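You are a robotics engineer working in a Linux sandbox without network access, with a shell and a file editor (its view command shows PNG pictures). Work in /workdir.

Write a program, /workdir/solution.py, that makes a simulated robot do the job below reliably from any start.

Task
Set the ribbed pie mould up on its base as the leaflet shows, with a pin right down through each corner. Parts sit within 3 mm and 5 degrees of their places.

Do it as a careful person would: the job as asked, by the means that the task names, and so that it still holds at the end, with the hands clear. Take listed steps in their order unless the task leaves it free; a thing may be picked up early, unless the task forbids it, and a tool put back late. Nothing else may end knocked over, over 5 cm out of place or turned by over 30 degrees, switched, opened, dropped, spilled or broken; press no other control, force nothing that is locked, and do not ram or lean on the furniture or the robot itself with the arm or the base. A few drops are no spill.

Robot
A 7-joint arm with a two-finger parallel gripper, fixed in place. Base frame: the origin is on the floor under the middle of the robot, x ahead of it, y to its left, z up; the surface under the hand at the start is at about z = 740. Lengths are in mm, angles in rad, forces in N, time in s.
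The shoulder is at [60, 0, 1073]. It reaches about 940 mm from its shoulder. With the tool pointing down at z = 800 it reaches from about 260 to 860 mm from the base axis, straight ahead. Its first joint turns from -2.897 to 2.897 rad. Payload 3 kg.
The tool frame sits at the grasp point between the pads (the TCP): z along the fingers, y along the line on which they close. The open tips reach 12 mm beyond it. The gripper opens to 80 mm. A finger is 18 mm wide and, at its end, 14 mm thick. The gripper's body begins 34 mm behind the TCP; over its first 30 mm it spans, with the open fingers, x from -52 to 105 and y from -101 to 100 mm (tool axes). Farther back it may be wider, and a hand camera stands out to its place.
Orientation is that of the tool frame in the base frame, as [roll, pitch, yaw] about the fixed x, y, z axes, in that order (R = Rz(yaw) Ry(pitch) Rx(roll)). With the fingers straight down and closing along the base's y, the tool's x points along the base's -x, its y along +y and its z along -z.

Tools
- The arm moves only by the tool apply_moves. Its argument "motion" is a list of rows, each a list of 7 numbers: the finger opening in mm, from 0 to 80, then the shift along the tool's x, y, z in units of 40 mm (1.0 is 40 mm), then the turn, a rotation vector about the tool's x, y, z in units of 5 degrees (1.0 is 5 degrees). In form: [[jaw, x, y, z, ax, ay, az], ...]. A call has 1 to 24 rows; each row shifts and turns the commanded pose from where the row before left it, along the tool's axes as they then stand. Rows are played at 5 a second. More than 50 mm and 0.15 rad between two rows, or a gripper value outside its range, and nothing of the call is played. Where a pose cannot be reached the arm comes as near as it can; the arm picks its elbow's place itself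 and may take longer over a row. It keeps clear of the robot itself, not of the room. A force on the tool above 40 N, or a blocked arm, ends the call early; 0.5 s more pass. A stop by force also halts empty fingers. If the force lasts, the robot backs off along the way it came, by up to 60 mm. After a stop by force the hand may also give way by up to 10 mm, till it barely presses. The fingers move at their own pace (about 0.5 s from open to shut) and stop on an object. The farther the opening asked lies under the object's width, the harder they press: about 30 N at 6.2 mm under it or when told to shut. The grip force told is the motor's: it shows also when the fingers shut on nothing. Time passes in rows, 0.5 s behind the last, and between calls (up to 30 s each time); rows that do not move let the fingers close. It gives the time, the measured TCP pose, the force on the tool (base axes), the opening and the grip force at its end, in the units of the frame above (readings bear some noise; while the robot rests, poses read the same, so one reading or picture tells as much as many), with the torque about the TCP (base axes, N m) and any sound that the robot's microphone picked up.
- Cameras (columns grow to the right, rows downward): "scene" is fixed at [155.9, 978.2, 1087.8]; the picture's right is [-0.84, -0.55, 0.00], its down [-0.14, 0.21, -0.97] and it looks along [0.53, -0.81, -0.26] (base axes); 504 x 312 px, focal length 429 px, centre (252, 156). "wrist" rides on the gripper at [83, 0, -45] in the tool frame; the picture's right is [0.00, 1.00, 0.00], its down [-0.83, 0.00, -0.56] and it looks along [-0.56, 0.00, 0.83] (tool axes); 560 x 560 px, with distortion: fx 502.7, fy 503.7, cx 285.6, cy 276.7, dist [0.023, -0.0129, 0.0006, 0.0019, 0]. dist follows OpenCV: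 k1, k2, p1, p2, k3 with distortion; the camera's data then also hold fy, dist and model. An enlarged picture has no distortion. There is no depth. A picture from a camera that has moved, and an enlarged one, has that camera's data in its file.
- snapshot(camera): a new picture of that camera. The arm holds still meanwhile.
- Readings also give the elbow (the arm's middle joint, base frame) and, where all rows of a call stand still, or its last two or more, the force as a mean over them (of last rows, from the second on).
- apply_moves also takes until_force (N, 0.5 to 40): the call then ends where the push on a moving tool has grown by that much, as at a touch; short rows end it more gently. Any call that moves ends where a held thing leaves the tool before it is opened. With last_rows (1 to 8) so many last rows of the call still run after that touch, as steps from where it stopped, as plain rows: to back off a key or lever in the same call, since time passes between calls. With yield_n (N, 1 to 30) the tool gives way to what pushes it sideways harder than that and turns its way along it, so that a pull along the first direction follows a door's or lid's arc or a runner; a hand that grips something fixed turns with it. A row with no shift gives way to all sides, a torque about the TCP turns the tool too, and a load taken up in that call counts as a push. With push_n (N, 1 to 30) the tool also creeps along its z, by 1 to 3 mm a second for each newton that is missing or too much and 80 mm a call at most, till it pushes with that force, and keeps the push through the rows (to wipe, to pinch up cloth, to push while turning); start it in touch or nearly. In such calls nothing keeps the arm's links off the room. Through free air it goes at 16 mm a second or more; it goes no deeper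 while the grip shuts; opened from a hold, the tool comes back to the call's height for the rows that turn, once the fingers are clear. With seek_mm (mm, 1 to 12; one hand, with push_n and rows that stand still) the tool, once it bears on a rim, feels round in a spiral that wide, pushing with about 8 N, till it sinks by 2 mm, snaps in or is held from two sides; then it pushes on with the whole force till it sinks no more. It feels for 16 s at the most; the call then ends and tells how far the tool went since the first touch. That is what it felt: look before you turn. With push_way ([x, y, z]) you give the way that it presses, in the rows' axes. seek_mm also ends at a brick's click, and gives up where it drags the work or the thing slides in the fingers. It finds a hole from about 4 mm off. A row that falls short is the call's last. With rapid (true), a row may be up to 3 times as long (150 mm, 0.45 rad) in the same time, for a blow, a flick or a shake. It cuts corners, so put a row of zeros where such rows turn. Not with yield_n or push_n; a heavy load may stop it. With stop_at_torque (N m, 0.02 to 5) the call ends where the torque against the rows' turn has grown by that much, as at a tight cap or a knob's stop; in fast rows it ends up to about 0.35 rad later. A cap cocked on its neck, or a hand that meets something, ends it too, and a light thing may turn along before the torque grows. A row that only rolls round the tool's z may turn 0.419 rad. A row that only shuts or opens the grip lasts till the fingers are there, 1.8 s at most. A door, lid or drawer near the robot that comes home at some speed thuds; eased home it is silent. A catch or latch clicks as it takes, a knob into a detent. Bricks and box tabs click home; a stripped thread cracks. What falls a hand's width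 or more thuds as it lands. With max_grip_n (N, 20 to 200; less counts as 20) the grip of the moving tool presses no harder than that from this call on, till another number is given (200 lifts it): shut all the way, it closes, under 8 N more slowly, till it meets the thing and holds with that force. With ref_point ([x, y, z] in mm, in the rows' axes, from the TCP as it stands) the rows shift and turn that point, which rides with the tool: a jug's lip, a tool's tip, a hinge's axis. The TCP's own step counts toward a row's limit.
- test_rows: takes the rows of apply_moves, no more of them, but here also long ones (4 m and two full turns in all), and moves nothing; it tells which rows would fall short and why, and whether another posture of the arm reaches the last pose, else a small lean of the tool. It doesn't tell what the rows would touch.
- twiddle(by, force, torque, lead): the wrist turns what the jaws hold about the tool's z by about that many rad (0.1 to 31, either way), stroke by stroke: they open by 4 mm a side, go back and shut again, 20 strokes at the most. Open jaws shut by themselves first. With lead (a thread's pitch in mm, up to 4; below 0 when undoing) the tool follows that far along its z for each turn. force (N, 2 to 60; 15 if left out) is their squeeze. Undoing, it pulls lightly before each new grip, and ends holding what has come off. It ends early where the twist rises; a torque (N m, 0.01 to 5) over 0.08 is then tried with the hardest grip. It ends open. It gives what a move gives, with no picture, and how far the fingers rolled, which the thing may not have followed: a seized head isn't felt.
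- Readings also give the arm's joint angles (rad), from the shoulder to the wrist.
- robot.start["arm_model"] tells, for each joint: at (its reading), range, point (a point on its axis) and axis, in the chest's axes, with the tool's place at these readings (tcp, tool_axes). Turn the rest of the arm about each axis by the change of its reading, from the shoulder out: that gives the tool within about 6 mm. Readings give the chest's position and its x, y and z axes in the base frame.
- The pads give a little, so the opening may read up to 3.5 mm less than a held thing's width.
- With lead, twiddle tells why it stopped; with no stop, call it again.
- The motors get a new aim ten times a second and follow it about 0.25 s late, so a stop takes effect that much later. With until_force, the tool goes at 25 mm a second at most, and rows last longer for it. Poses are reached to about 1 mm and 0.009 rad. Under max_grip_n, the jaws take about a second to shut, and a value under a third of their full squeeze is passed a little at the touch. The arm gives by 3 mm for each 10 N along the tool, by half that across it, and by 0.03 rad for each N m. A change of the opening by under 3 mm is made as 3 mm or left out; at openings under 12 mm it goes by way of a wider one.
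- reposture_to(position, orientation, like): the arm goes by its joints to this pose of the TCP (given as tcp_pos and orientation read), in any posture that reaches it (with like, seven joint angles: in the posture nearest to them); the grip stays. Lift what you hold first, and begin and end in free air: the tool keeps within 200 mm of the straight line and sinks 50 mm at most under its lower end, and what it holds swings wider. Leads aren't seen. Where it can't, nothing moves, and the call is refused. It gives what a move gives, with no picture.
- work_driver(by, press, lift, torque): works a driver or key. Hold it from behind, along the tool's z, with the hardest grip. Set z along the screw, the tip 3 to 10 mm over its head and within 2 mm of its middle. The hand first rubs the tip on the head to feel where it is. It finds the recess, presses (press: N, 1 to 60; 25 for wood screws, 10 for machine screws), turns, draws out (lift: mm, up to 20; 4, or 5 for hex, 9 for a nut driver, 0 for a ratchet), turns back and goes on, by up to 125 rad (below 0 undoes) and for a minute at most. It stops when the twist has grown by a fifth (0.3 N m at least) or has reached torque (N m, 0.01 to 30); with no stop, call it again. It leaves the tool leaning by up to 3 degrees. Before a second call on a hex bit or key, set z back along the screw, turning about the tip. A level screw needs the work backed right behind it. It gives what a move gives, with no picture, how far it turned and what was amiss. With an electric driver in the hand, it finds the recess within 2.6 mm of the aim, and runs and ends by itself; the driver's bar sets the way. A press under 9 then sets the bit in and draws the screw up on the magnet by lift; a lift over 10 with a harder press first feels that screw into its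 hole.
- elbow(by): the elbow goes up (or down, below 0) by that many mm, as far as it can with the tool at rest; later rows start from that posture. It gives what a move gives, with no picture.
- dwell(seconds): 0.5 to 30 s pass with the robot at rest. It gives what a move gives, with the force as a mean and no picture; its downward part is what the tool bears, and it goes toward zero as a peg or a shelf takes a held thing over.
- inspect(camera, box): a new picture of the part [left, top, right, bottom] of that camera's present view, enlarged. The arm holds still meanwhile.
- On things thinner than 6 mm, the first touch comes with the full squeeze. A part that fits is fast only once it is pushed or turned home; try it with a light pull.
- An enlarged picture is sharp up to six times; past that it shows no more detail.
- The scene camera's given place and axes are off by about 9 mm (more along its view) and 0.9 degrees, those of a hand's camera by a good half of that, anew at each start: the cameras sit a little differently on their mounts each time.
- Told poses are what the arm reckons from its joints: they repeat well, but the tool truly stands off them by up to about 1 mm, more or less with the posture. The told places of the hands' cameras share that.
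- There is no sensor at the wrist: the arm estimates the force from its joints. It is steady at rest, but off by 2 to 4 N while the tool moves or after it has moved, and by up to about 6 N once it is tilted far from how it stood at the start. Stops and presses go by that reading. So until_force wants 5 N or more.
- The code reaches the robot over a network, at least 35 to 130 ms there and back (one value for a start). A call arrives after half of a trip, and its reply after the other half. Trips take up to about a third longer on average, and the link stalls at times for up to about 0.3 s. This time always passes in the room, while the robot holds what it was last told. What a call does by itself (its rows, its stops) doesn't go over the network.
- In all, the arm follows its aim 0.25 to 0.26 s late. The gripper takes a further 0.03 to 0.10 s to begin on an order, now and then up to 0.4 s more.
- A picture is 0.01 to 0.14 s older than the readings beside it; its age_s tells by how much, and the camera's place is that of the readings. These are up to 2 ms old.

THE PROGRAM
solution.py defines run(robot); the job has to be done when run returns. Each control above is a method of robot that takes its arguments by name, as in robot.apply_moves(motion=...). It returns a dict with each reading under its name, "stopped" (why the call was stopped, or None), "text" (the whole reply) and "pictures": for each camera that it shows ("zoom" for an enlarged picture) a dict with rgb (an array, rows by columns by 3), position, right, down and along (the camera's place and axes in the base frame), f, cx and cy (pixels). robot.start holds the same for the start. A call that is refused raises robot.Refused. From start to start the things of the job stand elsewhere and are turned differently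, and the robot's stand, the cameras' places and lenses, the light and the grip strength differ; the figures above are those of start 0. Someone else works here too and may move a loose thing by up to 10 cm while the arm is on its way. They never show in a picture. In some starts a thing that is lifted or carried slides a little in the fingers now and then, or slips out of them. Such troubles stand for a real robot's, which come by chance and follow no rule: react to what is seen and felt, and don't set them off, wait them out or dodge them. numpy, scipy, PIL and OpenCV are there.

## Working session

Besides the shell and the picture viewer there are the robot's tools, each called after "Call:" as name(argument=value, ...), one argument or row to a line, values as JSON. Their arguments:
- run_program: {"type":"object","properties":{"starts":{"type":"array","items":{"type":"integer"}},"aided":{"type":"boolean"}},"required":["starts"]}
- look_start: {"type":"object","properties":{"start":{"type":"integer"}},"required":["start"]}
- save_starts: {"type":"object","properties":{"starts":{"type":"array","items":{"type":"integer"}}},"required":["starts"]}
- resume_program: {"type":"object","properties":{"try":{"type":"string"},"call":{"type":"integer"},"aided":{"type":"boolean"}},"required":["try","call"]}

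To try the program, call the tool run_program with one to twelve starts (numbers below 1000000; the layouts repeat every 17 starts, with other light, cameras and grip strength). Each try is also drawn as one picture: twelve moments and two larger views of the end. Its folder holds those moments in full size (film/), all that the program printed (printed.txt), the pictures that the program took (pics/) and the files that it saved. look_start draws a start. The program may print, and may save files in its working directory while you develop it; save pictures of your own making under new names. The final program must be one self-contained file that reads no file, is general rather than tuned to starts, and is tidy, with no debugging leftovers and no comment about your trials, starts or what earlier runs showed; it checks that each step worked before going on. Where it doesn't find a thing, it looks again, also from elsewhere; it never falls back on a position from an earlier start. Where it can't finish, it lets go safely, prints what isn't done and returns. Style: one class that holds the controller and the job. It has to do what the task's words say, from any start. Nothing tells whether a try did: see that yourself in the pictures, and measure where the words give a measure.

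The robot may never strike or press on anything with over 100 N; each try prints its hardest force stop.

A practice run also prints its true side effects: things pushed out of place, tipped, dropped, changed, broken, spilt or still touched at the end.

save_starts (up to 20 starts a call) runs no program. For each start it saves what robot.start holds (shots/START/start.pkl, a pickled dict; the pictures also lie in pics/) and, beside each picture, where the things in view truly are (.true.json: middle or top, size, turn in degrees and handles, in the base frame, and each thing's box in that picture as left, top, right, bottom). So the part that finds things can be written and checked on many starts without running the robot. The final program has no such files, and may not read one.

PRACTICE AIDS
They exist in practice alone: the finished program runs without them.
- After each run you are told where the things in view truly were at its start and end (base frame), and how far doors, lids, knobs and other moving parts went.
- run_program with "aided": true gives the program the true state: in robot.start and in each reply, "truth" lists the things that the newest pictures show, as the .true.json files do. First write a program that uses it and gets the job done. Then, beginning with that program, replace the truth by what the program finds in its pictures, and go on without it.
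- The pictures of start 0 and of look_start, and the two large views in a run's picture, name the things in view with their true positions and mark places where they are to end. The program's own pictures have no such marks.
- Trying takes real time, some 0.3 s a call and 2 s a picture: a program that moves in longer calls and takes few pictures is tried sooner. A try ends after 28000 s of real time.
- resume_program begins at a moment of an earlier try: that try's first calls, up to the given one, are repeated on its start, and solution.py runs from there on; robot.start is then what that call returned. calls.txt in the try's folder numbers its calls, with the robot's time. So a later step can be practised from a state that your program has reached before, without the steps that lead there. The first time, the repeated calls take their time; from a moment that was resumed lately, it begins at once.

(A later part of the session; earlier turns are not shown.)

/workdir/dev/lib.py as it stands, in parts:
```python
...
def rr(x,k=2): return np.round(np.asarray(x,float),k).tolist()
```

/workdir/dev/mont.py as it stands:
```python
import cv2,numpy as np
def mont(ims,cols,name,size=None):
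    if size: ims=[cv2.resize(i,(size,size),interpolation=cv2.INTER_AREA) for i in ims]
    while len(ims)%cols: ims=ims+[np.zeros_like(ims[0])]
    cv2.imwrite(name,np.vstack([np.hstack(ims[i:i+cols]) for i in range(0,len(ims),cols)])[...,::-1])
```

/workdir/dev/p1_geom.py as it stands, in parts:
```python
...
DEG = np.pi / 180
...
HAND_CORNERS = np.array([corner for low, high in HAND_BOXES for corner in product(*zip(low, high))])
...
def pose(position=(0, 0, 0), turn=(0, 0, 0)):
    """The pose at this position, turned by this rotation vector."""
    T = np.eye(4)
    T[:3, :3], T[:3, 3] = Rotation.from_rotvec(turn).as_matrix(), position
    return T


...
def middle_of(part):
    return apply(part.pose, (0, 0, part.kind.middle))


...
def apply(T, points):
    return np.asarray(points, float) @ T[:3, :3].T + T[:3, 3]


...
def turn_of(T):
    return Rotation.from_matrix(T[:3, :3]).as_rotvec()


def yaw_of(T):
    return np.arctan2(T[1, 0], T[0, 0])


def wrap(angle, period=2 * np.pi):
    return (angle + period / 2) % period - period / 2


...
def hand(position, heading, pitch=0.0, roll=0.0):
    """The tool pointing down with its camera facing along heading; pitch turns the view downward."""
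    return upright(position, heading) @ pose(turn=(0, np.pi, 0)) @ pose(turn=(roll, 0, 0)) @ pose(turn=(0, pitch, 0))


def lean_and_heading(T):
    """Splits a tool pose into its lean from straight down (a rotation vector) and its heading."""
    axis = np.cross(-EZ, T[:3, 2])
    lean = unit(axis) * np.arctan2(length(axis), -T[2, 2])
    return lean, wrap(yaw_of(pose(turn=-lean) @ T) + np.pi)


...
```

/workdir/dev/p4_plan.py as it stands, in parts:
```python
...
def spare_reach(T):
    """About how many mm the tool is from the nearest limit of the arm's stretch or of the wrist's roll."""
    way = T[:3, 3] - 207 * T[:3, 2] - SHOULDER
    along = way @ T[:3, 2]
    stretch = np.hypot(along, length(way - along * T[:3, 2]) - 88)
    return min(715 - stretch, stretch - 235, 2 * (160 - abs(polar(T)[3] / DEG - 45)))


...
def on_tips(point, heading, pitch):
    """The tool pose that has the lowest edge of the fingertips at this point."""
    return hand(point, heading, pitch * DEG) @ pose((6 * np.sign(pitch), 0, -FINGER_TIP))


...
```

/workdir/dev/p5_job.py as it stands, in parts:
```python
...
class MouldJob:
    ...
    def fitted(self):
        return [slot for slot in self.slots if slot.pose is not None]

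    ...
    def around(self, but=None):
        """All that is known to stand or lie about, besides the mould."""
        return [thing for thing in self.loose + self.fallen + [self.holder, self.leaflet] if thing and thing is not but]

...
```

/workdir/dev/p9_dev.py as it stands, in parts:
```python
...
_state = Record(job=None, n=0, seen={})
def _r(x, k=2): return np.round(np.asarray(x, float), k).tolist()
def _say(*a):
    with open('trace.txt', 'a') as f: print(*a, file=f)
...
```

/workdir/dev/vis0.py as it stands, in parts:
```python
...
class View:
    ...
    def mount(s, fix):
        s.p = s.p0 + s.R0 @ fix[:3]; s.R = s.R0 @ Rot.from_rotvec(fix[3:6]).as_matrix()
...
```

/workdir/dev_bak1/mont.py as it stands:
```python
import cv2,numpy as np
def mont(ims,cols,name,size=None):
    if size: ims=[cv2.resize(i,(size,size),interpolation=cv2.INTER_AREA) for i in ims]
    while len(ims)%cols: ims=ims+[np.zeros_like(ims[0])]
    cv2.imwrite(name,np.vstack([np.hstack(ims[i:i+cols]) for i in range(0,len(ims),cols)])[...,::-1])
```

```bash
cd /workdir && cat dev/p9_dev.py dev/lib.py dev/mf.py; ls runs; ls runs/019*; cat dev/x3.py
```

```text
# ---- development trace
import os, pickle, time, traceback, sys
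_fit = fit
_state = Record(job=None, n=0, seen={})
def _r(x, k=2): return np.round(np.asarray(x, float), k).tolist()
def _say(*a):
    with open('trace.txt', 'a') as f: print(*a, file=f)
def _log(f, who, views, outline, guess):
    D = inv(guess) @ f.pose; v = views[0]
    _say(f'   fit {who} v{getattr(v, "n", "?")} {outline.__qualname__.split(".")[0]} sup {f.support:.2f} n {len(f.hits)} d', _r(D[:3, 3]), _r(turn_of(D) / DEG), 'doubt', _r(f.doubt[:3]))
    if hasattr(v, 'n'):
        if not hasattr(v, 'drawn'): v.drawn = v.rgb.astype(np.uint8).copy()
        for p, h in zip(project(v, apply(f.pose, f.points)), f.hits):
            if np.abs(p).max() < 2000: cv2.circle(v.drawn, tuple(np.int32(p * 16)), 14, (0, 255, 0) if h > 0.4 else (255, 0, 255), -1, cv2.LINE_AA, 4)
        cv2.imwrite(f'fit_{v.n:03d}.jpg', v.drawn[..., ::-1])
def fit(views, outline, guess, *a, **k):
    f = _fit(views, outline, guess, *a, **k); who = sys._getframe(1).f_code.co_name
    if who not in ('walls_in', 'fit_mount', 'holder_in', '<listcomp>', 'best_fit', 'lying_in'): _log(f, who, views, outline, guess)
    return f
_best_fit = best_fit
def best_fit(views, outline, guess, *a, **k):
    f = _best_fit(views, outline, guess, *a, **k); _log(f, sys._getframe(1).f_code.co_name, views, outline, guess); return f
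class _Proxy:
    def __init__(s, robot): s.r = robot; s.start = robot.start; s.Refused = robot.Refused; s.calls = 0
    def __getattr__(s, name):
        def call(**k):
            d = getattr(s.r, name)(**k); s.calls += 1
            if name == 'apply_moves':
                fr = sys._getframe(1); names = []
                while fr and len(names) < 6:
                    if fr.f_code.co_name not in ('play', 'call', 'wrapped'): names.append(fr.f_code.co_name)
                    fr = fr.f_back
                _say(f'  #{s.calls} t{d["time_s"]} {"<".join(names[:2])} rows {len(k["motion"])}', d['tcp_pos'], 'F', d['ft_force'], 'op', d['opening'], 'q', _r(d['joint angles'], 1), ('STOP ' + str(d['stopped'])[:60]) if d['stopped'] else '',
                     ' | '.join(l for l in d['text'].splitlines() if any(w in l.lower() for w in ('sound', 'heard', 'short', 'thud', 'click'))))
            elif d.get('truth'):
                _state.truth = d['truth']
                for x in d['truth']:
                    old = _state.seen.setdefault(x['name'], [])
                    if all(length(np.array(x['centre']) - o) > 4 for o in old):
                        old.append(np.array(x['centre']))
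                        if x['centre'][2] < 800 and (s.calls > 45 or len(old) > {'brass ring pin': 4, 'mould end': 2, 'mould side': 2}.get(x['name'], 1)): _say('  TRUTH', x['name'], x['centre'], x['yaw'], x['tilt'])
            return d
        return call
def _wrap(name):
    orig = getattr(MouldJob, name)
    def wrapped(self, *a, **k):
        _say(f'> {name}', *[getattr(x, 'name', getattr(getattr(x, 'kind', None), 'name', '')) for x in a])
        try: r = orig(self, *a, **k)
        except RuntimeError as e: _say(f'! {name}: {e}'); raise
        if name == 'calibrate': _say('  mount', _r(self.mount[:3, 3]), _r(turn_of(self.mount) / DEG), 'base', _r(self.base[:3, 3]), _r(yaw_of(self.base) / DEG))
        if name in ('survey', 'review'): _say('  loose', [(t.kind.name, _r(t.pose[:3, 3], 0)) for t in self.loose], 'leaflet', self.leaflet is not None)
        if name == 'plan_grip': _say('  grip', _r(r.part.pose[:3, 3], 0), _r(r.grip[:3, 3]), 'lean', _r(lean_and_heading(r.grip)[0] / DEG, 0), 'reach', _r(spare_reach(r.part.pose @ r.turn @ r.grip)))
        if name == 'check':
            for s in self.fitted(): _say('  seat', _r((s.pose - s.place)[:3, 3]), _r(wrap(yaw_of(s.pose) - yaw_of(s.place), np.pi) / DEG), 'tilt', _r(s.pose[:2, 2] / DEG))
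        return r
    setattr(MouldJob, name, wrapped)
for _n in ('calibrate', 'survey', 'review', 'plan_grip', 'pick', 'put_wall', 'put_pin', 'check', 'release', 'refind_base'): _wrap(_n)
_look, _settle, _height = MouldJob.look, MouldJob.settle, MouldJob.height_over
def look(self):
    v = _look(self); _state.n += 1; v.n = _state.n
    with open('views.pkl', 'ab') as f:
        pickle.dump(dict(n=v.n, call=self.robot.calls, told=v.told, pose=v.pose, tool=v.tool, opening=v.opening, f=v.f, c=v.c, dist=v.dist, png=cv2.imencode('.png', v.rgb.astype(np.uint8))[1],
                         base=self.base, held=self.held and (self.held.kind.name, self.held.pose), slots=[s.pose for s in self.slots], truth=getattr(_state, 'truth', None),
                         things=[(t.kind.name, t.pose) for t in self.loose + [self.holder, self.leaflet] if t]), f)
    _say(f'  look v{v.n} #{self.robot.calls}')
    if self.held:
        k = self.held.kind; c = apply(v.tool @ self.held.pose, (0, 0, -33 if k is PIN else 30.9))
        near = [x for x in getattr(_state, 'truth', None) or [] if k.name in x['name'] and length(x['centre'] - c) < 40]
        for x in near: _say('   inhand truth-est', _r((x['centre'] - c) @ (v.tool @ self.held.pose)[:3, :3], 1), 'tilt', x['tilt'], 'yaw', _r(wrap(x['yaw'] - yaw_of(v.tool @ self.held.pose) / DEG, 180), 1))
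    return v
def settle(self, goal, points, *a):
    _settle(self, goal, points, *a); _say('   settled', _r(apply(self.tool, points) - apply(goal, points)))
def height_over(self, place):
    h = _height(self, place); _say('   height', _r(h), 'xy', _r((inv(self.base) @ self.tool @ self.held.pose - place)[:2, 3])); return h
MouldJob.look, MouldJob.settle, MouldJob.height_over = look, settle, height_over
def run(robot):
    t0 = time.process_time()
    try: MouldJob(_Proxy(robot)).run()
    except Exception as e: _say(traceback.format_exc()); print('EXC', repr(e))
    tr = getattr(_state, 'truth', None) or []
    b = [x for x in tr if x['name'] == 'mould base']
    if b:
        B = upright(np.array(b[0]['centre']) - (0, 0, 4), b[0]['yaw'] * DEG); out = []
        for name, want, yaw in (('mould end', (90, 0, 34), 90), ('mould side', (0, 36, 34), 0), ('brass ring pin', (90, 36, 47), 0)):
            for x in tr:
                if x['name'] == name: out.append((length(np.abs(apply(inv(B), x['centre'])) - want), abs(wrap(x['yaw'] - b[0]['yaw'] - yaw, 180)), x['tilt']))
        good = sum(e < 2.5 and a < 4 and t < 4 for e, a, t in out)
        msg = f'SCORE {good}/8 worst {_r(np.max(out, 0), 1) if out else None}'; _say(msg); print(msg)
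    _say('cpu', round(time.process_time() - t0))
import sys,time,pickle,glob,re;sys.path.insert(0,'/workdir/dev')
for _f in ('p1_geom','p2_fit','p3_find','p4_plan'): exec(open(f'/workdir/dev/{_f}.py').read())
from mont import mont
from mf import views as _views
KINDS={k.name:k for k in (END,SIDE,PIN,HOLDER,LEAFLET)}
def load(run,ns=None):
    V={}
    for n,d in _views(run).items():
        if ns is None or n in ns:
            v=Record(**d); v.rgb=cv2.imdecode(d['png'],1).astype(np.float32); V[n]=v
    return V
def draw(v,outline,T,im=None,col=(255,0,255)):
    im=v.rgb.astype(np.uint8).copy() if im is None else im
    for p in project(v,apply(T,outline(apply(inv(T),v.pose[:3,3]))[:,0])):
        if np.abs(p).max()<2000: cv2.circle(im,tuple(np.int32(p*16)),12,col,-1,cv2.LINE_AA,4)
    return im
def rr(x,k=2): return np.round(np.asarray(x,float),k).tolist()
import sys;sys.path.insert(0,'/workdir/dev')
from mont import *
import pickle,os
def views(run):
    out={}
    with open(f'/workdir/runs/{run}/views.pkl','rb') as f:
        while True:
            try: d=pickle.load(f)
            except EOFError: return out
            out[d['n']]=d
if __name__=='__main__':
    ims=[]
    for a in sys.argv[2:]:
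        run,ns=a.split(':'); V=None
        for n in ns.split(','):
            f=f'/workdir/runs/{run}/fit_{int(n):03d}.jpg'
            if os.path.exists(f): ims.append(cv2.imread(f)[...,::-1])
            else: V=V or views(run); ims.append(cv2.imdecode(V[int(n)]['png'],1))
    mont(ims,int(sys.argv[1]),'/workdir/pics/a.png',560 if len(ims)<=3 else 480 if len(ims)<=6 else 400)
002_start0
003_start0
004_start0
005_start0
007_start0
008_start119
008_start120
008_start121
008_start122
008_start123
008_start124
008_start125
008_start126
008_start127
009_start128
009_start129
009_start130
009_start131
009_start132
009_start133
009_start134
009_start135
010_start0
011_start1
011_start2
011_start3
011_start4
011_start5
011_start6
011_start7
011_start8
012_start1
012_start10
012_start11
012_start12
012_start3
012_start5
012_start6
012_start9
013_start0
014_start0
015_start0
016_start0
017_start0
018_start0
019_start0
calls.txt
film
film.png
pics
printed.txt
solution.py

def run(robot):
    robot.start = dict(robot.start, pictures=robot.snapshot(camera="wrist")["pictures"]); J = MouldJob(robot)
    def truth(near, name='mould'):
        t = robot.snapshot(camera='scene')['truth']
        return min((x for x in t if name in x['name'] and ('base' in name or 'base' not in x['name'])), key=lambda x: length(np.array(x['centre']) - near))
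    def say(tag, x): print(tag, x['centre'], x['yaw'], x['tilt'], np.round(J.tool[:3, 3], 1), J.opening)
    def pin(near):
        t = robot.snapshot(camera='wrist')['truth']
        return min((x for x in t if 'pin' in x['name'] and 'ring' in x['name']), key=lambda x: length(np.array(x['centre']) - near))
    ring = np.array([706., -70, 826]); h = (-77 + 180) * DEG
    J.jaw = 24; J.travel(hand(ring + 120 * EZ, h)); J.glide(hand(ring, h), 10, until_force=10); J.jaws(0); J.glide(shifted(J.tool, 105 * EZ))
    J.travel(hand((480, 20, 900), 60 * DEG)); J.glide(hand((480, 20, 826), 60 * DEG, 25 * DEG)); J.jaws(30); J.glide(hand((480, 20, 900), 60 * DEG, 25 * DEG)); J.jaws(40)
    x = pin(np.array([480, 20, 742])); print(x)
    J.travel(J.aimed(np.array(x['centre'], float), 200, 30 * DEG, 20)); v = J.look(); x = pin(np.array([480, 20, 742])); print(x)
    c = np.array(x['centre'], float)
    g = np.stack(np.meshgrid(np.arange(-60, 60.), np.arange(-60, 60.), [0.]), -1).reshape(-1, 3) + c
    o = sample(orange(v), project(v, g))[:, 0]; m = o > (np.median(o) + np.percentile(o, 99)) / 2
    P = g[m]; mid = P.mean(0); d = np.linalg.svd(P - mid)[2][0]; s = (P - mid) @ d
    if (s ** 3).mean() < 0: d = -d
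    print('dir', np.arctan2(d[1], d[0]) / DEG, mid, m.sum())
    ring = c - 33 * d; ring[2] = 742.3
    h0 = np.arctan2(d[1], d[0]); flip = abs(wrap(h0 - 45 * DEG)) > 100 * DEG
    h0 += np.pi * flip
    J.travel(hand(ring + 80 * EZ, h0)); J.glide(hand(ring + 18 * EZ, h0)); J.glide(hand(ring + 4 * EZ, h0), 1, until_force=6); print('touch', J.tool[2, 3])
    J.glide(shifted(J.tool, 0.8 * EZ)); J.jaws(0); print('grip', J.opening, J.tool[2, 3]); z0 = J.tool[2, 3]
    J.glide(shifted(J.tool, 60 * EZ), 10); say('lifted', pin(J.tool[:3, 3]))
    out = 249; n = level(out * DEG); edge = np.array([560, 240, 740.]) + n * BASE_HALF[1] - 30 * np.cross(EZ, n)
    h1 = out * DEG + np.pi * (not flip)
    print('heading', wrap(h1) / DEG, flip)
    def at(r, z): return hand(edge + n * r + (z0 - 740 + z) * EZ, h1)
    J.travel(at(87, 60)); J.glide(at(87, 1), 8); J.glide(at(70, 1), 1, until_force=8)
    r0 = (J.tool[:3, 3] - edge) @ n; print('r0', r0); say('pushed', pin(J.tool[:3, 3]))
    J.play([J.tool] * 4 + [shifted(J.tool, k * EZ) for k in np.arange(1, 21) * 1.5], push_n=8, push_way=(-n @ J.tool[:3, :3]).tolist())
    r = (J.tool[:3, 3] - edge) @ n; say(f'lift r {r}', pin(J.tool[:3, 3])); print(robot.dwell(seconds=0.5)['ft_force'])
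    last = np.arcsin(30 / 77) / DEG
    for stop in (45, 70, 90):
        J.play([at(76.2 * np.cos(p * DEG) + 1.6 * np.sin(p * DEG), 76 * np.sin(p * DEG) - 1) for p in np.linspace(last, stop, 9)[1:]], until_force=20); last = stop
        say(f'phi{stop}', pin(J.tool[:3, 3])); print(robot.dwell(seconds=0.5)['ft_force'])
    J.glide(shifted(J.tool, 40 * EZ)); say('after', pin(J.tool[:3, 3]))
```

```bash
cd /workdir && python - <<'EOF'
s = open('dev/p9_dev.py').read()
s = s.replace("_state = Record(job=None, n=0, seen={})", "_state = Record(job=None, n=0, seen={}, drop=None, drops=0, lifts=0)\nDROPS = @DROPS@")
s = s.replace("""            d = getattr(s.r, name)(**k); s.calls += 1
""", """            if name == 'apply_moves' and _state.drop is not None and _state.job.held:
                rows = k['motion']
                if _state.drop < len(rows):
                    i = _state.drop; _state.drop = None; _say('  ** DEV DROP at row', i)
                    k = dict(motion=rows[:i + 1] + [[min(80, _state.job.held.width + 14)] + [0] * 6] * 4 + [[0] * 7] * 5)
                else: _state.drop -= len(rows)
            d = getattr(s.r, name)(**k); s.calls += 1
""")
a = s.index("def _wrap(name):"); b = s.index("_look, _settle, _height")
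s = s[:a] + '''def _parts(parts): return [(t.kind.name, _r(middle_of(t), 0)) for t in parts]
def _wrap(name):
    orig = getattr(MouldJob, name)
    def wrapped(self, *a, **k):
        _state.job = self; t0 = time.process_time()
        _say(f'> {name}', *[getattr(x, 'name', getattr(getattr(x, 'kind', None), 'name', '')) for x in a])
        if name == 'take':
            _state.lifts += 1; _state.drop = None
            rng = np.random.default_rng(int(abs(self.base[0, 3]) * 1000) + _state.lifts)
            if DROPS and _state.drops < DROPS[1] and rng.random() < DROPS[0] and a[0].part.kind.name in DROPS[2]:
                _state.drop = int(rng.integers(1, 22)); _state.drops += 1
        try: r = orig(self, *a, **k)
        except RuntimeError as e: _say(f'! {name}: {e}'); raise
        if name == 'calibrate': _say('  mount', _r(self.mount[:3, 3]), _r(turn_of(self.mount) / DEG), 'base', _r(self.base[:3, 3]), _r(yaw_of(self.base) / DEG))
        if name in ('survey', 'seek', 'regroup', 'stand_up'): _say('  loose', _parts(self.loose), 'fallen', _parts(self.fallen), 'leaflet', self.leaflet is not None)
        if name == 'plan_grip':
            T = r and r.part.pose @ r.grip.hand
            _say('  grip', r and (_r(T[:3, 3], 0), _r(r.grip.hand[:3, 3]), 'lean', _r(lean_and_heading(T)[0] / DEG, 0), 'reach', _r(spare_reach(T)), 'op', r.opening), 'cpu', _r(time.process_time() - t0, 1))
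        if name in ('ramps', 'free_spots'): _say('  n', len(r), 'cpu', _r(time.process_time() - t0, 1))
        if name == 'plan_drag': _say('  drag', r and (_r(r.hand[:3, 3], 0), _r(r.by, 0)), 'cpu', _r(time.process_time() - t0, 1))
        if name == 'hover': _state.drop = None
        if name == 'check':
            for s in self.fitted(): _say('  seat', _r((s.pose - s.place)[:3, 3]), _r(wrap(yaw_of(s.pose) - yaw_of(s.place), np.pi) / DEG), 'tilt', _r(s.pose[:2, 2] / DEG))
        return r
    setattr(MouldJob, name, wrapped)
for _n in ('calibrate survey seek plan_grip pick take hover put_wall put_pin check release refind_base stand_up swing_up plan_drag drag '
           'take_out set_aside regroup note_fallen ramps free_spots count_pins').split(): _wrap(_n)
''' + s[b:]
s = s.replace("things=[(t.kind.name, t.pose) for t in self.loose + [self.holder, self.leaflet] if t]", "things=[(t.kind.name, t.pose) for t in self.around()]")
s = s.replace("    _say('cpu', round(time.process_time() - t0))", "    _say('cpu', round(time.process_time() - t0)); print('dev drops', _state.drops)")
open('dev/p9_dev.py', 'w').write(s)
EOF
cat > build.sh <<'EOF'
#!/bin/sh
# ./build.sh final | ./build.sh [drop settings, e.g. '(0.4, 2, "end side pin")']
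cd /workdir; cat dev/p1_geom.py dev/p2_fit.py dev/p3_find.py dev/p4_plan.py dev/p5_job.py > dev/clean.py
if [ "$1" = final ]; then cp dev/clean.py solution.py; else cat dev/clean.py > solution.py; sed "s/@DROPS@/${1:-None}/" dev/p9_dev.py >> solution.py; fi
python -c "import ast;ast.parse(open('/workdir/solution.py').read())" && wc -l solution.py
EOF
./build.sh
cat > dev/names.py <<'EOF'
# crude undefined-name check
import ast, builtins, sys
src = open('/workdir/dev/clean.py').read(); tree = ast.parse(src)
defined = set(dir(builtins)); used = {}
for n in ast.walk(tree):
    if isinstance(n, (ast.FunctionDef, ast.ClassDef)): defined.add(n.name)
    elif isinstance(n, ast.Name):
        if isinstance(n.ctx, ast.Store): defined.add(n.id)
        else: used[n.id] = used.get(n.id, 0) + 1
    elif isinstance(n, ast.arg): defined.add(n.arg)
    elif isinstance(n, ast.alias): defined.add((n.asname or n.name).split('.')[0])
    elif isinstance(n, ast.ExceptHandler) and n.name: defined.add(n.name)
print('undefined', sorted(set(used) - defined))
print('unused', sorted(d for d in defined - set(dir(builtins)) - set(used) if src.count('.' + d) == 0))
cls = [n for n in tree.body if isinstance(n, ast.ClassDef)][0]
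attrs = {n.name for n in cls.body if isinstance(n, ast.FunctionDef)}; u = set()
for n in ast.walk(cls):
    if isinstance(n, ast.Attribute) and isinstance(n.value, ast.Name) and n.value.id == 'self':
        (attrs if isinstance(n.ctx, ast.Store) else u).add(n.attr)
print('self undefined', u - attrs, 'unused', attrs - u)
print('long lines', [i + 1 for i, l in enumerate(src.splitlines()) if len(l) > 130])
EOF
python dev/names.py
cat > dev/t7.py <<'EOF'
exec(open('/workdir/dev/lib.py').read())
for p in (0,15,-15,28):
    T=on_tips((0,0,0),0,p)
    c=apply(T,[(6,0,12),(-6,0,12),(9.25,0,12),(-9.25,0,12)])
    print(p,'tips',rr(c),'cam',rr(apply(T,(83,0,-45))),'lowest body',rr(apply(T,HAND_CORNERS)[:,2].min()))
EOF
python dev/t7.py
```

```text
1732 solution.py
undefined []
unused ['_', '__init__']
self undefined set() unused {'__init__', 'run'}
long lines [633, 899]
0 tips [[-6.0, 0.0, 0.0], [6.0, 0.0, 0.0], [-9.25, 0.0, -0.0], [9.25, 0.0, 0.0]] cam [-83.0, 0.0, 57.0] lowest body 46.0
15 tips [[-11.59, 0.0, 3.11], [0.0, 0.0, 0.0], [-14.73, 0.0, 3.95], [3.14, 0.0, -0.84]] cam [-71.21, 0.0, 78.09] lowest body 32.53
-15 tips [[0.0, 0.0, 0.0], [11.59, 0.0, 3.11], [-3.14, 0.0, -0.84], [14.73, 0.0, 3.95]] cam [-89.13, 0.0, 35.13] lowest body 18.81
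28 tips [[-10.6, 0.0, 5.63], [0.0, 0.0, 0.0], [-13.46, 0.0, 7.16], [2.87, 0.0, -1.53]] cam [-51.82, 0.0, 92.11] lowest body 19.02
```

Call:
run_program(
  starts=[1,3,6,10],
  aided=true,
)

```text
start 1: the program ran to its end; ended at 2684 s after 1475 calls; force stops 0; side effects: none; picture: runs/020_start1/film.png
truly, at the start (base frame, mm): mould base middle [619.0, 313.0, 744.0], turned -155.0 degrees; mould end middle [695.0, 57.0, 771.0], turned -92.0 degrees; mould side middle [533.0, 570.0, 771.0], turned -88.0 degrees; mould end middle [556.0, 115.0, 771.0], turned -51.0 degrees; mould side middle [677.0, 538.0, 771.0], turned -85.0 degrees; brass ring pin middle [810.0, 168.0, 790.0], turned -77.0 degrees; brass ring pin middle [821.0, 124.0, 790.0], turned -77.0 degrees; brass ring pin middle [830.0, 80.0, 790.0], turned -77.0 degrees; brass ring pin middle [841.0, 36.0, 790.0], turned -77.0 degrees
truly, at the end (base frame, mm): mould base middle [619.0, 313.0, 744.0], turned -155.0 degrees; mould end middle [700.0, 352.0, 774.0], turned -65.0 degrees; mould side middle [634.0, 280.0, 774.0], turned 25.0 degrees; mould end middle [537.0, 275.0, 774.0], turned -65.0 degrees; mould side middle [604.0, 346.0, 774.0], turned -155.0 degrees; brass ring pin middle [811.0, 166.0, 790.0], turned -77.0 degrees; brass ring pin middle [822.0, 125.0, 790.0], turned -76.0 degrees; brass ring pin middle [837.0, 90.0, 807.0], turned -60.0 degrees; brass ring pin middle [686.0, 384.0, 787.0], turned -155.0 degrees; pin holder middle [826.0, 101.0, 758.0], turned -77.0 degrees; leaflet middle [1056.0, 293.0, 873.0], turned -89.0 degrees
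Setback: the side is not where it was.
Setback: the side is not where it was.
Setback: the side is not where it was.
Setback: not all parts sit where they were put.
Setback: the pin did not go down through the corner.
Setback: the fingers met something on their way to the pin.
Setback: the pin holder was not found.
Setback: the pin holder was not found.
Setback: the pin holder was not found.
Setback: the pin holder was not found.
Setback: the pin holder was not found.
Setback: the pin holder was not found.
Not done: 3 pin(s) not in place.
SCORE 5/8 worst [259.4, 85.0, 21.0]
dev drops 0

start 3: the program ran to its end; ended at 538 s after 349 calls; force stops 0; side effects: none; picture: runs/020_start3/film.png
truly, at the start (base frame, mm): mould base middle [556.0, 213.0, 744.0], turned 155.0 degrees; mould end middle [524.0, 46.0, 771.0], turned -84.0 degrees; mould side middle [616.0, 490.0, 771.0], turned -96.0 degrees; mould end middle [471.0, -18.0, 771.0], turned -73.0 degrees; mould side middle [766.0, 329.0, 771.0], turned -70.0 degrees; brass ring pin middle [676.0, 16.0, 790.0], turned -64.0 degrees; brass ring pin middle [696.0, -25.0, 790.0], turned -64.0 degrees; brass ring pin middle [715.0, -66.0, 790.0], turned -64.0 degrees; brass ring pin middle [735.0, -106.0, 790.0], turned -64.0 degrees
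truly, at the end (base frame, mm): mould base middle [557.0, 212.0, 744.0], turned 155.0 degrees; mould end middle [639.0, 175.0, 774.0], turned 64.0 degrees; mould side middle [541.0, 180.0, 774.0], turned -25.0 degrees; mould end middle [475.0, 250.0, 774.0], turned -116.0 degrees; mould side middle [573.0, 244.0, 774.0], turned -25.0 degrees; brass ring pin middle [623.0, 142.0, 787.0], turned -25.0 degrees; brass ring pin middle [655.0, 207.0, 787.0], turned -25.0 degrees; brass ring pin middle [482.0, 294.0, 786.0], turned 157.0 degrees; brass ring pin middle [460.0, 218.0, 787.0], turned 155.0 degrees; pin holder middle [705.0, -46.0, 758.0], turned -64.0 degrees
Setback: the base can't be made out.
The mould is set up.
SCORE 7/8 worst [14.3, 2.0, 22.0]
dev drops 0

start 6: the program ran to its end; ended at 1447 s after 854 calls; force stops 0; side effects: none; picture: runs/020_start6/film.png
truly, at the start (base frame, mm): mould base middle [593.0, 174.0, 744.0], turned 88.0 degrees; mould end middle [730.0, -53.0, 771.0], turned -83.0 degrees; mould side middle [610.0, 406.0, 771.0], turned -72.0 degrees; mould end middle [672.0, -43.0, 771.0], turned -83.0 degrees; mould side middle [785.0, 356.0, 771.0], turned -129.0 degrees; brass ring pin middle [853.0, 110.0, 790.0], turned -114.0 degrees; brass ring pin middle [835.0, 68.0, 790.0], turned -114.0 degrees; brass ring pin middle [817.0, 27.0, 790.0], turned -114.0 degrees; brass ring pin middle [799.0, -14.0, 790.0], turned -114.0 degrees
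truly, at the end (base frame, mm): mould base middle [593.0, 174.0, 744.0], turned 88.0 degrees; mould end middle [595.0, 264.0, 774.0], turned 180.0 degrees; mould side middle [629.0, 173.0, 774.0], turned -92.0 degrees; mould end middle [590.0, 84.0, 774.0], turned -1.0 degrees; mould side middle [557.0, 174.0, 774.0], turned -92.0 degrees; brass ring pin middle [834.0, 63.0, 778.0], turned 146.0 degrees; brass ring pin middle [817.0, 57.0, 778.0], turned 158.0 degrees; brass ring pin middle [560.0, 265.0, 787.0], turned -92.0 degrees; pin holder middle [824.0, 48.0, 758.0], turned -115.0 degrees
Setback: the base can't be made out.
Setback: the base can't be made out.
Setback: the base can't be made out.
Setback: the base can't be made out.
Setback: the pin did not go down through the corner.
Setback: the base can't be made out.
Setback: the pin did not go down through the corner.
Setback: the base can't be made out.
Setback: the base can't be made out.
Setback: no pin was found that can be taken.
Setback: no pin was found that can be taken.
Setback: no pin was found that can be taken.
Not done: 3 pin(s) not in place.
SCORE 5/8 worst [269.0, 70.0, 90.0]
dev drops 0

start 10: the program ran to its end; ended at 567 s after 376 calls; force stops 0; side effects: none; picture: runs/020_start10/film.png
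truly, at the start (base frame, mm): mould base middle [698.0, 177.0, 744.0], turned -176.0 degrees; mould end middle [502.0, 3.0, 771.0], turned -74.0 degrees; mould side middle [565.0, 407.0, 771.0], turned -82.0 degrees; mould end middle [546.0, 124.0, 771.0], turned -93.0 degrees; mould side middle [648.0, 444.0, 771.0], turned -85.0 degrees; brass ring pin middle [680.0, -2.0, 790.0], turned -96.0 degrees; brass ring pin middle [677.0, -46.0, 790.0], turned -96.0 degrees; brass ring pin middle [668.0, -136.0, 790.0], turned -96.0 degrees
truly, at the end (base frame, mm): mould base middle [698.0, 177.0, 744.0], turned -176.0 degrees; mould end middle [608.0, 170.0, 774.0], turned -85.0 degrees; mould side middle [694.0, 213.0, 774.0], turned -176.0 degrees; mould end middle [788.0, 184.0, 774.0], turned -85.0 degrees; mould side middle [701.0, 142.0, 774.0], turned -176.0 degrees; brass ring pin middle [784.0, 220.0, 787.0], turned -175.0 degrees; brass ring pin middle [604.0, 206.0, 787.0], turned -176.0 degrees; brass ring pin middle [791.0, 149.0, 787.0], turned -176.0 degrees; brass ring pin middle [611.0, 135.0, 787.0], turned -176.0 degrees; pin holder middle [674.0, -70.0, 758.0], turned -96.0 degrees; leaflet middle [1007.0, 185.0, 873.0], turned -88.0 degrees
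Setback: the end slipped out of the fingers.
Setback: the base can't be made out.
Setback: the pin did not go down through the corner.
The mould is set up.
SCORE 8/8 worst [1.8, 1.0, 2.0]
dev drops 0
```

```bash
cd /workdir/runs && grep -n -E "^>|^!|TRUTH|track_base" 020_start6/trace.txt | cut -c1-190 | sed -n 1,130p
```

```text
1:> calibrate
31:> seek
32:> survey
51:> note_fallen 
54:> pick end
55:> plan_grip  
59:> plan_grip  
61:> take 
75:> put_wall
76:> hover  
81:   fit track_base v22 mould_outline sup 0.86 n 84 d [-1.99, 0.42, 0.23] [0.0, 0.0, -0.03] doubt [0.09, 0.18, 0.25]
83:  TRUTH mould end [589.0, 84.0, 786.0] -1.0 1
87:   fit track_base v23 mould_outline sup 0.97 n 60 d [-0.22, -0.31, -0.09] [0.0, 0.0, 0.01] doubt [0.07, 0.15, 0.17]
94:> release
98:> check
101:  TRUTH mould end [590.0, 84.0, 774.0] -1.0 0
103:   fit track_base v24 box_outline sup 0.99 n 148 d [2.32, -0.16, -0.68] [0.0, 0.0, 0.1] doubt [0.11, 0.1, 0.22]
106:> pick end
107:> plan_grip  
111:> plan_grip  
113:> take 
127:> put_wall
128:> hover  
134:   fit track_base v29 mould_outline sup 0.78 n 78 d [-1.92, 0.29, -0.25] [0.0, 0.0, -0.14] doubt [0.14, 0.16, 0.25]
136:  TRUTH mould end [595.0, 265.0, 785.0] 179.0 1
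140:   fit track_base v30 mould_outline sup 0.89 n 65 d [-0.41, -0.08, -0.46] [0.0, 0.0, -0.12] doubt [0.1, 0.18, 0.18]
148:> release
152:> check
155:  TRUTH mould end [595.0, 264.0, 774.0] 179.0 0
157:   fit track_base v31 box_outline sup 0.84 n 146 d [2.19, -0.01, 0.32] [0.0, 0.0, 0.18] doubt [0.14, 0.09, 0.23]
162:> pick side
163:> plan_grip  
167:> plan_grip  
169:> take 
183:> put_wall
184:> hover  
189:   fit track_base v36 mould_outline sup 0.58 n 342 d [-0.97, 2.13, 0.39] [0.0, 0.0, -0.13] doubt [0.05, 0.05, 0.11]
190:> refind_base
194:   fit track_base v37 box_outline sup 1.00 n 108 d [0.19, 0.13, 0.12] [0.0, 0.0, -0.01] doubt [0.11, 0.11, 0.27]
199:   fit track_base v38 mould_outline sup 0.57 n 332 d [-1.62, 2.44, 0.05] [0.0, 0.0, -0.08] doubt [0.05, 0.05, 0.1]
200:> refind_base
204:   fit track_base v39 box_outline sup 1.00 n 108 d [0.16, 0.04, 0.24] [0.0, 0.0, -0.01] doubt [0.11, 0.12, 0.26]
209:   fit track_base v40 mould_outline sup 0.62 n 321 d [-1.9, 2.62, 0.15] [0.0, 0.0, -0.07] doubt [0.05, 0.05, 0.11]
210:> refind_base
214:   fit track_base v41 box_outline sup 1.00 n 108 d [0.09, 0.0, -0.02] [0.0, 0.0, 0.0] doubt [0.11, 0.11, 0.26]
215:! hover: the base can't be made out
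216:! put_wall: the base can't be made out
217:> regroup
219:> set_aside
220:> free_spots side
226:> release
230:> check
232:  TRUTH mould side [672.0, -45.0, 771.0] 98.0 0
234:   fit track_base v42 box_outline sup 1.00 n 135 d [-0.24, -0.33, -0.14] [0.0, 0.0, 0.02] doubt [0.13, 0.09, 0.22]
240:> pick side
241:> plan_grip  
245:> plan_grip  
247:> take 
261:> put_wall
262:> hover  
267:   fit track_base v47 mould_outline sup 0.60 n 350 d [-1.63, 2.46, 0.5] [0.0, 0.0, -0.06] doubt [0.05, 0.05, 0.1]
268:> refind_base
272:   fit track_base v48 box_outline sup 1.00 n 110 d [-0.15, 0.09, -0.28] [0.0, 0.0, -0.1] doubt [0.11, 0.11, 0.26]
277:   fit track_base v49 mould_outline sup 0.62 n 332 d [-1.73, 2.47, 0.73] [0.0, 0.0, 0.06] doubt [0.05, 0.05, 0.11]
278:> refind_base
282:   fit track_base v50 box_outline sup 0.99 n 110 d [0.45, 0.04, 0.45] [0.0, 0.0, 0.05] doubt [0.11, 0.11, 0.26]
287:   fit track_base v51 mould_outline sup 0.63 n 334 d [-2.17, 2.36, 0.4] [0.0, 0.0, 0.0] doubt [0.05, 0.05, 0.1]
288:> refind_base
292:   fit track_base v52 box_outline sup 1.00 n 111 d [-0.3, 0.25, 0.02] [0.0, 0.0, -0.1] doubt [0.11, 0.11, 0.27]
293:! hover: the base can't be made out
294:! put_wall: the base can't be made out
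295:> regroup
297:> set_aside
298:> free_spots side
304:> release
308:> check
311:   fit track_base v53 box_outline sup 0.97 n 146 d [-0.51, -0.17, 0.01] [0.0, 0.0, 0.11] doubt [0.11, 0.09, 0.22]
317:> pick side
318:> plan_grip  
322:> plan_grip  
324:> take 
338:> put_wall
339:> hover  
344:   fit track_base v58 mould_outline sup 0.55 n 348 d [-1.15, 2.46, 0.1] [0.0, 0.0, -0.08] doubt [0.05, 0.06, 0.11]
345:> refind_base
349:   fit track_base v59 box_outline sup 0.96 n 109 d [0.73, -0.0, 0.0] [0.0, 0.0, 0.06] doubt [0.1, 0.11, 0.26]
354:   fit track_base v60 mould_outline sup 0.57 n 333 d [-2.01, 2.61, 0.25] [0.0, 0.0, -0.13] doubt [0.05, 0.05, 0.1]
355:> refind_base
359:   fit track_base v61 box_outline sup 0.99 n 111 d [-0.16, 0.12, -0.1] [0.0, 0.0, 0.01] doubt [0.11, 0.11, 0.26]
364:   fit track_base v62 mould_outline sup 0.51 n 348 d [-1.41, 2.36, 0.31] [0.0, 0.0, -0.17] doubt [0.06, 0.07, 0.13]
365:> refind_base
369:   fit track_base v63 box_outline sup 1.00 n 109 d [-0.13, 0.35, -0.29] [0.0, 0.0, -0.03] doubt [0.11, 0.11, 0.27]
370:! hover: the base can't be made out
371:! put_wall: the base can't be made out
372:> regroup
374:> set_aside
375:> free_spots side
381:> release
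385:> check
388:   fit track_base v64 box_outline sup 0.99 n 147 d [-0.14, -0.69, 0.46] [0.0, 0.0, 0.03] doubt [0.11, 0.09, 0.21]
394:> pick side
395:> plan_grip  
399:> plan_grip  
401:> take 
415:> put_wall
416:> hover  
421:   fit track_base v69 mould_outline sup 0.64 n 330 d [-1.41, 2.43, 0.61] [0.0, 0.0, -0.11] doubt [0.05, 0.05, 0.1]
422:> refind_base
426:   fit track_base v70 box_outline sup 0.97 n 108 d [0.47, 0.29, -0.12] [0.0, 0.0, 0.03] doubt [0.11, 0.12, 0.27]
431:   fit track_base v71 mould_outline sup 0.63 n 322 d [-2.06, 2.42, 0.26] [0.0, 0.0, -0.16] doubt [0.05, 0.05, 0.1]
432:> refind_base
436:   fit track_base v72 box_outline sup 1.00 n 110 d [-0.4, -0.02, -0.1] [0.0, 0.0, -0.05] doubt [0.11, 0.11, 0.27]
441:   fit track_base v73 mould_outline sup 0.60 n 338 d [-1.5, 2.4, 0.5] [0.0, 0.0, -0.11] doubt [0.05, 0.06, 0.11]
442:> refind_base
446:   fit track_base v74 box_outline sup 1.00 n 107 d [0.16, -0.15, -0.04] [0.0, 0.0, 0.03] doubt [0.11, 0.11, 0.27]
447:! hover: the base can't be made out
448:! put_wall: the base can't be made out
449:> regroup
451:> set_aside
452:> free_spots side
458:> release
462:> check
465:   fit track_base v75 box_outline sup 1.00 n 142 d [0.0, 0.02, 0.11] [0.0, 0.0, -0.07] doubt [0.12, 0.09, 0.23]
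471:> pick side
472:> plan_grip  
476:> plan_grip  
478:> take 
493:> put_wall
494:> hover  
499:   fit track_base v80 mould_outline sup 0.50 n 351 d [-1.39, 2.27, 0.01] [0.0, 0.0, -0.2] doubt [0.06, 0.07, 0.13]
```

```bash
cd /workdir/runs && sed -n 1,105p 020_start6/trace.txt | cut -c1-210; grep -h mount 012_start6/trace.txt 011_start6/trace.txt; cd /workdir; python dev/mf.py 3 020_start6:22,36,37
```

```text
> calibrate
  look v1 #1
  #2 t2.6 travel<look_from rows 6 [492.5, 86.1, 1048.7] F [0.8, 1.4, 0.4] op 80.0 q [0.0, -0.2, 0.2, 2.3, 0.0, 1.2, -0.0]  
  look v2 #3
   fit whole_base v2 box_outline sup 1.00 n 166 d [1.89, -4.27, -6.73] [0.0, 0.0, 0.08] doubt [0.14, 0.16, 0.3]
  #4 t4.2 travel<look_from rows 5 [435.2, 211.2, 1023.6] F [3.3, -0.7, 1.2] op 60.0 q [0.2, -0.3, 0.3, 2.5, 0.1, 0.9, 0.1]  
  look v3 #5
  #6 t7.8 travel<look_from rows 11 [543.0, 243.5, 1022.8] F [2.1, 1.3, 0.9] op 30.0 q [0.1, 0.1, 0.4, 2.1, 0.1, 1.0, 1.3]  
  look v4 #8
  #9 t12.3 travel<look_from rows 13 [630.4, 93.0, 998.6] F [1.4, 0.7, 0.0] op 60.0 q [-0.1, 0.5, 0.3, 1.6, -0.2, 1.6, -0.0]  
  look v5 #10
  #11 t14.8 travel<look_from rows 6 [507.8, 234.2, 1019.1] F [1.3, -2.3, 0.0] op 30.0 q [0.0, 0.0, 0.5, 2.1, 0.0, 1.2, 0.2]  
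  look v6 #13
  #14 t19.4 travel<look_from rows 12 [676.2, 71.4, 1024.1] F [2.0, 1.9, -0.6] op 60.0 q [0.1, 0.3, 0.1, 1.8, -0.2, 1.1, -1.3]  
  look v7 #15
  #16 t22.2 travel<look_from rows 11 [616.8, 158.7, 1027.1] F [3.3, 1.2, 0.3] op 30.0 q [0.1, 0.0, 0.2, 2.2, -0.5, 0.7, -1.9]  
  look v8 #17
   fit edges v3 box_outline sup 1.00 n 166 d [0.59, -1.76, 0.92] [0.0, 0.0, -0.06] doubt [0.12, 0.22, 0.3]
   fit edges v4 box_outline sup 1.00 n 166 d [-3.87, 9.52, 0.08] [0.0, 0.0, -0.05] doubt [0.13, 0.1, 0.26]
   fit edges v5 box_outline sup 0.99 n 143 d [-0.37, 1.93, -0.7] [0.0, 0.0, -0.0] doubt [0.11, 0.07, 0.27]
   fit edges v6 box_outline sup 0.99 n 152 d [0.74, -0.39, -0.04] [0.0, 0.0, 0.0] doubt [0.12, 0.14, 0.27]
   fit edges v7 box_outline sup 0.93 n 166 d [10.93, -0.03, 0.63] [0.0, 0.0, -0.13] doubt [0.15, 0.11, 0.29]
   fit edges v8 box_outline sup 0.66 n 166 d [6.93, 6.66, -44.42] [0.0, 0.0, 0.05] doubt [0.18, 0.19, 0.7]
   fit edges v3 finger_outline sup 0.74 n 36 d [0.94, 2.32, -2.63] [-0.0, -0.0, 0.0] doubt [0.11, 0.05, 0.12]
   fit edges v4 finger_outline sup 0.58 n 36 d [0.95, 2.3, -2.91] [0.0, -0.0, -0.0] doubt [0.17, 0.05, 0.16]
   fit edges v5 finger_outline sup 0.75 n 36 d [0.95, 2.32, -2.59] [-0.0, -0.0, 0.0] doubt [0.1, 0.05, 0.12]
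   fit edges v6 finger_outline sup 0.58 n 36 d [0.89, 2.3, -2.87] [0.0, 0.0, -0.0] doubt [0.17, 0.05, 0.16]
   fit edges v7 finger_outline sup 0.53 n 36 d [0.92, 2.34, -2.86] [0.0, 0.0, 0.0] doubt [0.11, 0.05, 0.15]
   fit edges v8 finger_outline sup 0.67 n 36 d [0.85, 2.33, -2.87] [-0.0, -0.0, -0.0] doubt [0.17, 0.05, 0.15]
  mount [9.0, -3.18, -10.37] [-0.36, -0.2, -0.05] base [593.64, 174.63, 743.04] 88.48
> seek
> survey
  #18 t26.3 travel<look_from rows 16 [194.8, 375.1, 1072.7] F [1.7, 1.0, -0.6] op 80.0 q [0.5, -0.4, 0.7, 2.4, 0.2, 1.3, -0.2]  
  look v9 #20
  #21 t30.8 travel<look_from rows 7 [381.9, 236.1, 1072.1] F [3.4, 0.2, -0.4] op 80.0 q [0.8, -0.3, -0.1, 2.4, -0.0, 1.3, 0.0]  
  look v10 #22
  #23 t33.0 travel<look_from rows 8 [460.9, 0.4, 1073.9] F [1.1, 0.7, 0.4] op 80.0 q [0.5, -0.3, -0.4, 2.4, -0.1, 1.3, 0.1]  
  look v11 #25
  #26 t36.5 travel<look_from rows 7 [391.0, -222.1, 1072.6] F [2.4, 0.3, 2.6] op 80.0 q [-0.3, -0.3, -0.3, 2.4, -0.1, 1.3, 0.1]  
  look v12 #27
  #28 t39.5 travel<look_from rows 8 [644.7, -285.5, 1072.2] F [-0.3, 0.9, 1.1] op 80.0 q [-0.2, 0.4, -0.3, 1.5, 0.1, 1.3, -0.1]  
  look v13 #29
  #30 t42.2 travel<look_from rows 7 [708.7, -45.2, 1073.3] F [1.2, 0.3, 0.3] op 80.0 q [-0.0, 0.4, -0.1, 1.5, 0.0, 1.3, -0.0]  
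  look v14 #31
  #32 t44.2 travel<look_from rows 7 [677.7, 203.2, 1072.2] F [0.3, -0.7, -0.3] op 80.0 q [0.2, 0.4, 0.1, 1.6, -0.0, 1.3, 0.0]  
  look v15 #33
  #34 t46.3 travel<look_from rows 7 [557.6, 418.4, 1073.5] F [0.5, 1.0, 0.3] op 80.0 q [0.5, 0.4, 0.3, 1.5, -0.1, 1.3, 0.1]  
  look v16 #35
  #36 t49.1 travel<look_from rows 7 [364.0, 575.8, 1074.4] F [3.1, -0.6, 0.7] op 80.0 q [0.7, 0.4, 0.4, 1.5, -0.2, 1.3, 0.1]  
  look v17 #38
> note_fallen 
  loose [('pin', [799.0, -15.0, 826.0]), ('pin', [817.0, 26.0, 826.0]), ('pin', [835.0, 68.0, 826.0]), ('pin', [853.0, 109.0, 826.0]), ('end', [731.0, -52.0, 774.0]), ('end', [673.0, -43.0, 774.0]), ('side', [6
  loose [('pin', [799.0, -15.0, 826.0]), ('pin', [817.0, 26.0, 826.0]), ('pin', [835.0, 68.0, 826.0]), ('pin', [853.0, 109.0, 826.0]), ('end', [731.0, -52.0, 774.0]), ('end', [673.0, -43.0, 774.0]), ('side', [6
> pick end
> plan_grip  
  grip ([673.0, -43.0, 793.0], [0.0, 0.0, 50.0], 'lean', [-0.0, -0.0, 0.0], 'reach', 73.53, 'op', 23.6) cpu 0.1
  #39 t59.8 travel<look_from rows 21 [631.5, -47.7, 1026.6] F [0.3, -1.0, 0.8] op 80.0 q [0.3, 0.3, -0.5, 1.8, 0.1, 1.3, -0.1]  
  look v18 #41
> plan_grip  
  grip ([673.0, -42.0, 793.0], [0.0, 0.0, 50.0], 'lean', [0.0, 0.0, -0.0], 'reach', 183.62, 'op', 23.6) cpu 0.1
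> take 
  #42 t66.3 travel<reach rows 19 [673.3, -41.2, 883.0] F [2.3, 0.3, -0.4] op 23.9 q [-0.2, 0.4, 0.1, 2.0, -0.1, 0.7, -1.7]  
  look v19 #43
   fit remeasure v19 wall_outline sup 0.59 n 310 d [-1.32, 2.28, 0.54] [0.0, 0.0, -0.43] doubt [0.14, 0.04, 0.32]
  #44 t69.4 glide<take rows 5 [670.9, -44.6, 823.2] F [2.0, -1.2, -0.2] op 23.9 q [-0.2, 0.6, 0.1, 2.0, -0.1, 0.6, -1.7]  
  look v20 #45
   fit remeasure v20 wall_outline sup 0.68 n 272 d [-1.04, 0.35, 0.17] [0.0, 0.0, -0.13] doubt [0.13, 0.04, 0.19]
  #46 t71.3 glide<take rows 3 [670.4, -45.1, 794.2] F [2.5, 1.4, 0.1] op 23.9 q [-0.2, 0.6, 0.1, 2.0, -0.1, 0.6, -1.7]  
  look v21 #47
   fit remeasure v21 wall_outline sup 0.67 n 236 d [-0.32, 0.28, 0.22] [0.0, 0.0, -0.0] doubt [0.12, 0.04, 0.13]
   settled [[0.06, 0.31, 0.22]]
  #48 t72.8 jaws<take rows 3 [670.4, -45.2, 794.5] F [2.8, 1.2, 0.2] op 3.4 q [-0.2, 0.6, 0.1, 2.0, -0.1, 0.6, -1.7]  
  #49 t74.1 glide<take rows 4 [670.2, -44.6, 829.6] F [0.8, 0.0, -0.6] op 3.4 q [-0.2, 0.5, 0.1, 2.0, -0.1, 0.6, -1.7]  
  #50 t75.2 glide<take rows 3 [669.9, -45.1, 880.1] F [1.6, 3.7, -4.2] op 3.4 q [-0.2, 0.4, 0.1, 2.0, -0.1, 0.7, -1.7]  
> put_wall
> hover  
  #51 t78.2 travel<reach rows 12 [591.1, 84.7, 875.6] F [0.9, -0.4, -0.6] op 3.4 q [-0.3, 0.3, 0.4, 2.3, -0.2, 0.6, -2.8]  
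  look v22 #52
   inhand truth-est [2.3, -0.2, -4.3] tilt 0 yaw 0.4
   fit measure_held v22 wall_outline sup 0.76 n 178 d [1.09, 1.75, -1.08] [-0.32, -0.48, -0.27] doubt [0.23, 0.09, 0.29]
   fit track_base v22 mould_outline sup 0.86 n 84 d [-1.99, 0.42, 0.23] [0.0, 0.0, -0.03] doubt [0.09, 0.18, 0.25]
  #53 t81.6 glide<put_wall rows 6 [590.9, 84.0, 808.8] F [0.5, -0.8, -1.4] op 3.4 q [-0.2, 0.5, 0.4, 2.3, -0.4, 0.5, -2.7]  
  TRUTH mould end [589.0, 84.0, 786.0] -1.0 1
  look v23 #54
   inhand truth-est [1.6, -1.6, -2.8] tilt 1 yaw 0.7
   fit measure_held v23 wall_outline sup 0.77 n 178 d [-0.0, -0.06, 0.04] [-0.05, -0.04, -0.09] doubt [0.26, 0.1, 0.31]
   fit track_base v23 mould_outline sup 0.97 n 60 d [-0.22, -0.31, -0.09] [0.0, 0.0, 0.01] doubt [0.07, 0.15, 0.17]
  #55 t82.9 settle<settle rows 3 [591.5, 84.5, 805.7] F [2.8, -0.5, -0.9] op 3.4 q [-0.2, 0.5, 0.4, 2.2, -0.4, 0.5, -2.7]  
   settled [[-0.01, 0.33, 0.2], [-0.01, -0.0, 0.34]]
   height 8.27 xy [0.16, 0.02]
  #56 t85.9 glide<rise rows 14 [591.8, 84.6, 797.7] F [1.6, -1.9, 2.1] op 3.4 q [-0.2, 0.5, 0.3, 2.2, -0.4, 0.5, -2.7] STOP stopped in row 12: the force on the tool changed by as much  
   height 0.27 xy [0.27, -0.28]
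  #57 t86.7 glide<rise rows 1 [591.8, 84.7, 798.5] F [2.3, -1.5, 0.6] op 3.4 q [-0.2, 0.5, 0.3, 2.2, -0.4, 0.5, -2.7]  
> release
  #58 t88.0 jaws<release rows 3 [591.8, 84.7, 798.5] F [2.4, -1.0, 0.9] op 15.4 q [-0.2, 0.5, 0.3, 2.2, -0.4, 0.5, -2.7]  
  #59 t89.1 glide<rise rows 3 [591.4, 84.0, 828.2] F [0.9, -0.2, 0.9] op 15.4 q [-0.3, 0.4, 0.4, 2.3, -0.3, 0.5, -2.7]  
  #60 t90.3 glide<rise rows 3 [591.7, 84.2, 879.1] F [-0.4, -0.7, 0.5] op 15.4 q [-0.3, 0.3, 0.5, 2.3, -0.2, 0.6, -2.8]  
> check
  #61 t95.7 travel<look_from rows 24 [574.3, 152.4, 967.6] F [-0.8, 0.3, 0.8] op 80.0 q [-0.1, 0.2, 0.3, 2.1, -0.0, 1.1, -0.2]  
  #62 t97.1 travel<look_from rows 4 [569.7, 165.3, 967.4] F [0.0, 0.1, 1.4] op 80.0 q [-0.0, 0.2, 0.3, 2.0, 0.0, 1.1, 0.3]  
  TRUTH mould end [590.0, 84.0, 774.0] -1.0 0
  look v24 #63
   fit track_base v24 box_outline sup 0.99 n 148 d [2.32, -0.16, -0.68] [0.0, 0.0, 0.1] doubt [0.11, 0.1, 0.22]
   fit seated v24 wall_outline sup 0.64 n 243 d [-0.46, -0.19, 0.09] [0.01, 0.06, 0.56] doubt [0.19, 0.18, 0.28]
  seat [0.19, -0.46, 0.09] 0.56 tilt [0.01, 0.06]
  mount [6.17, -4.02, -7.64] [-0.35, 0.18, 0.13] base [593.59, 174.69, 740.65] 88.33
  mount [9.5, -4.12, -9.18] [-0.43, -0.27, -0.11] base [593.51, 174.55, 742.15] 88.52
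```

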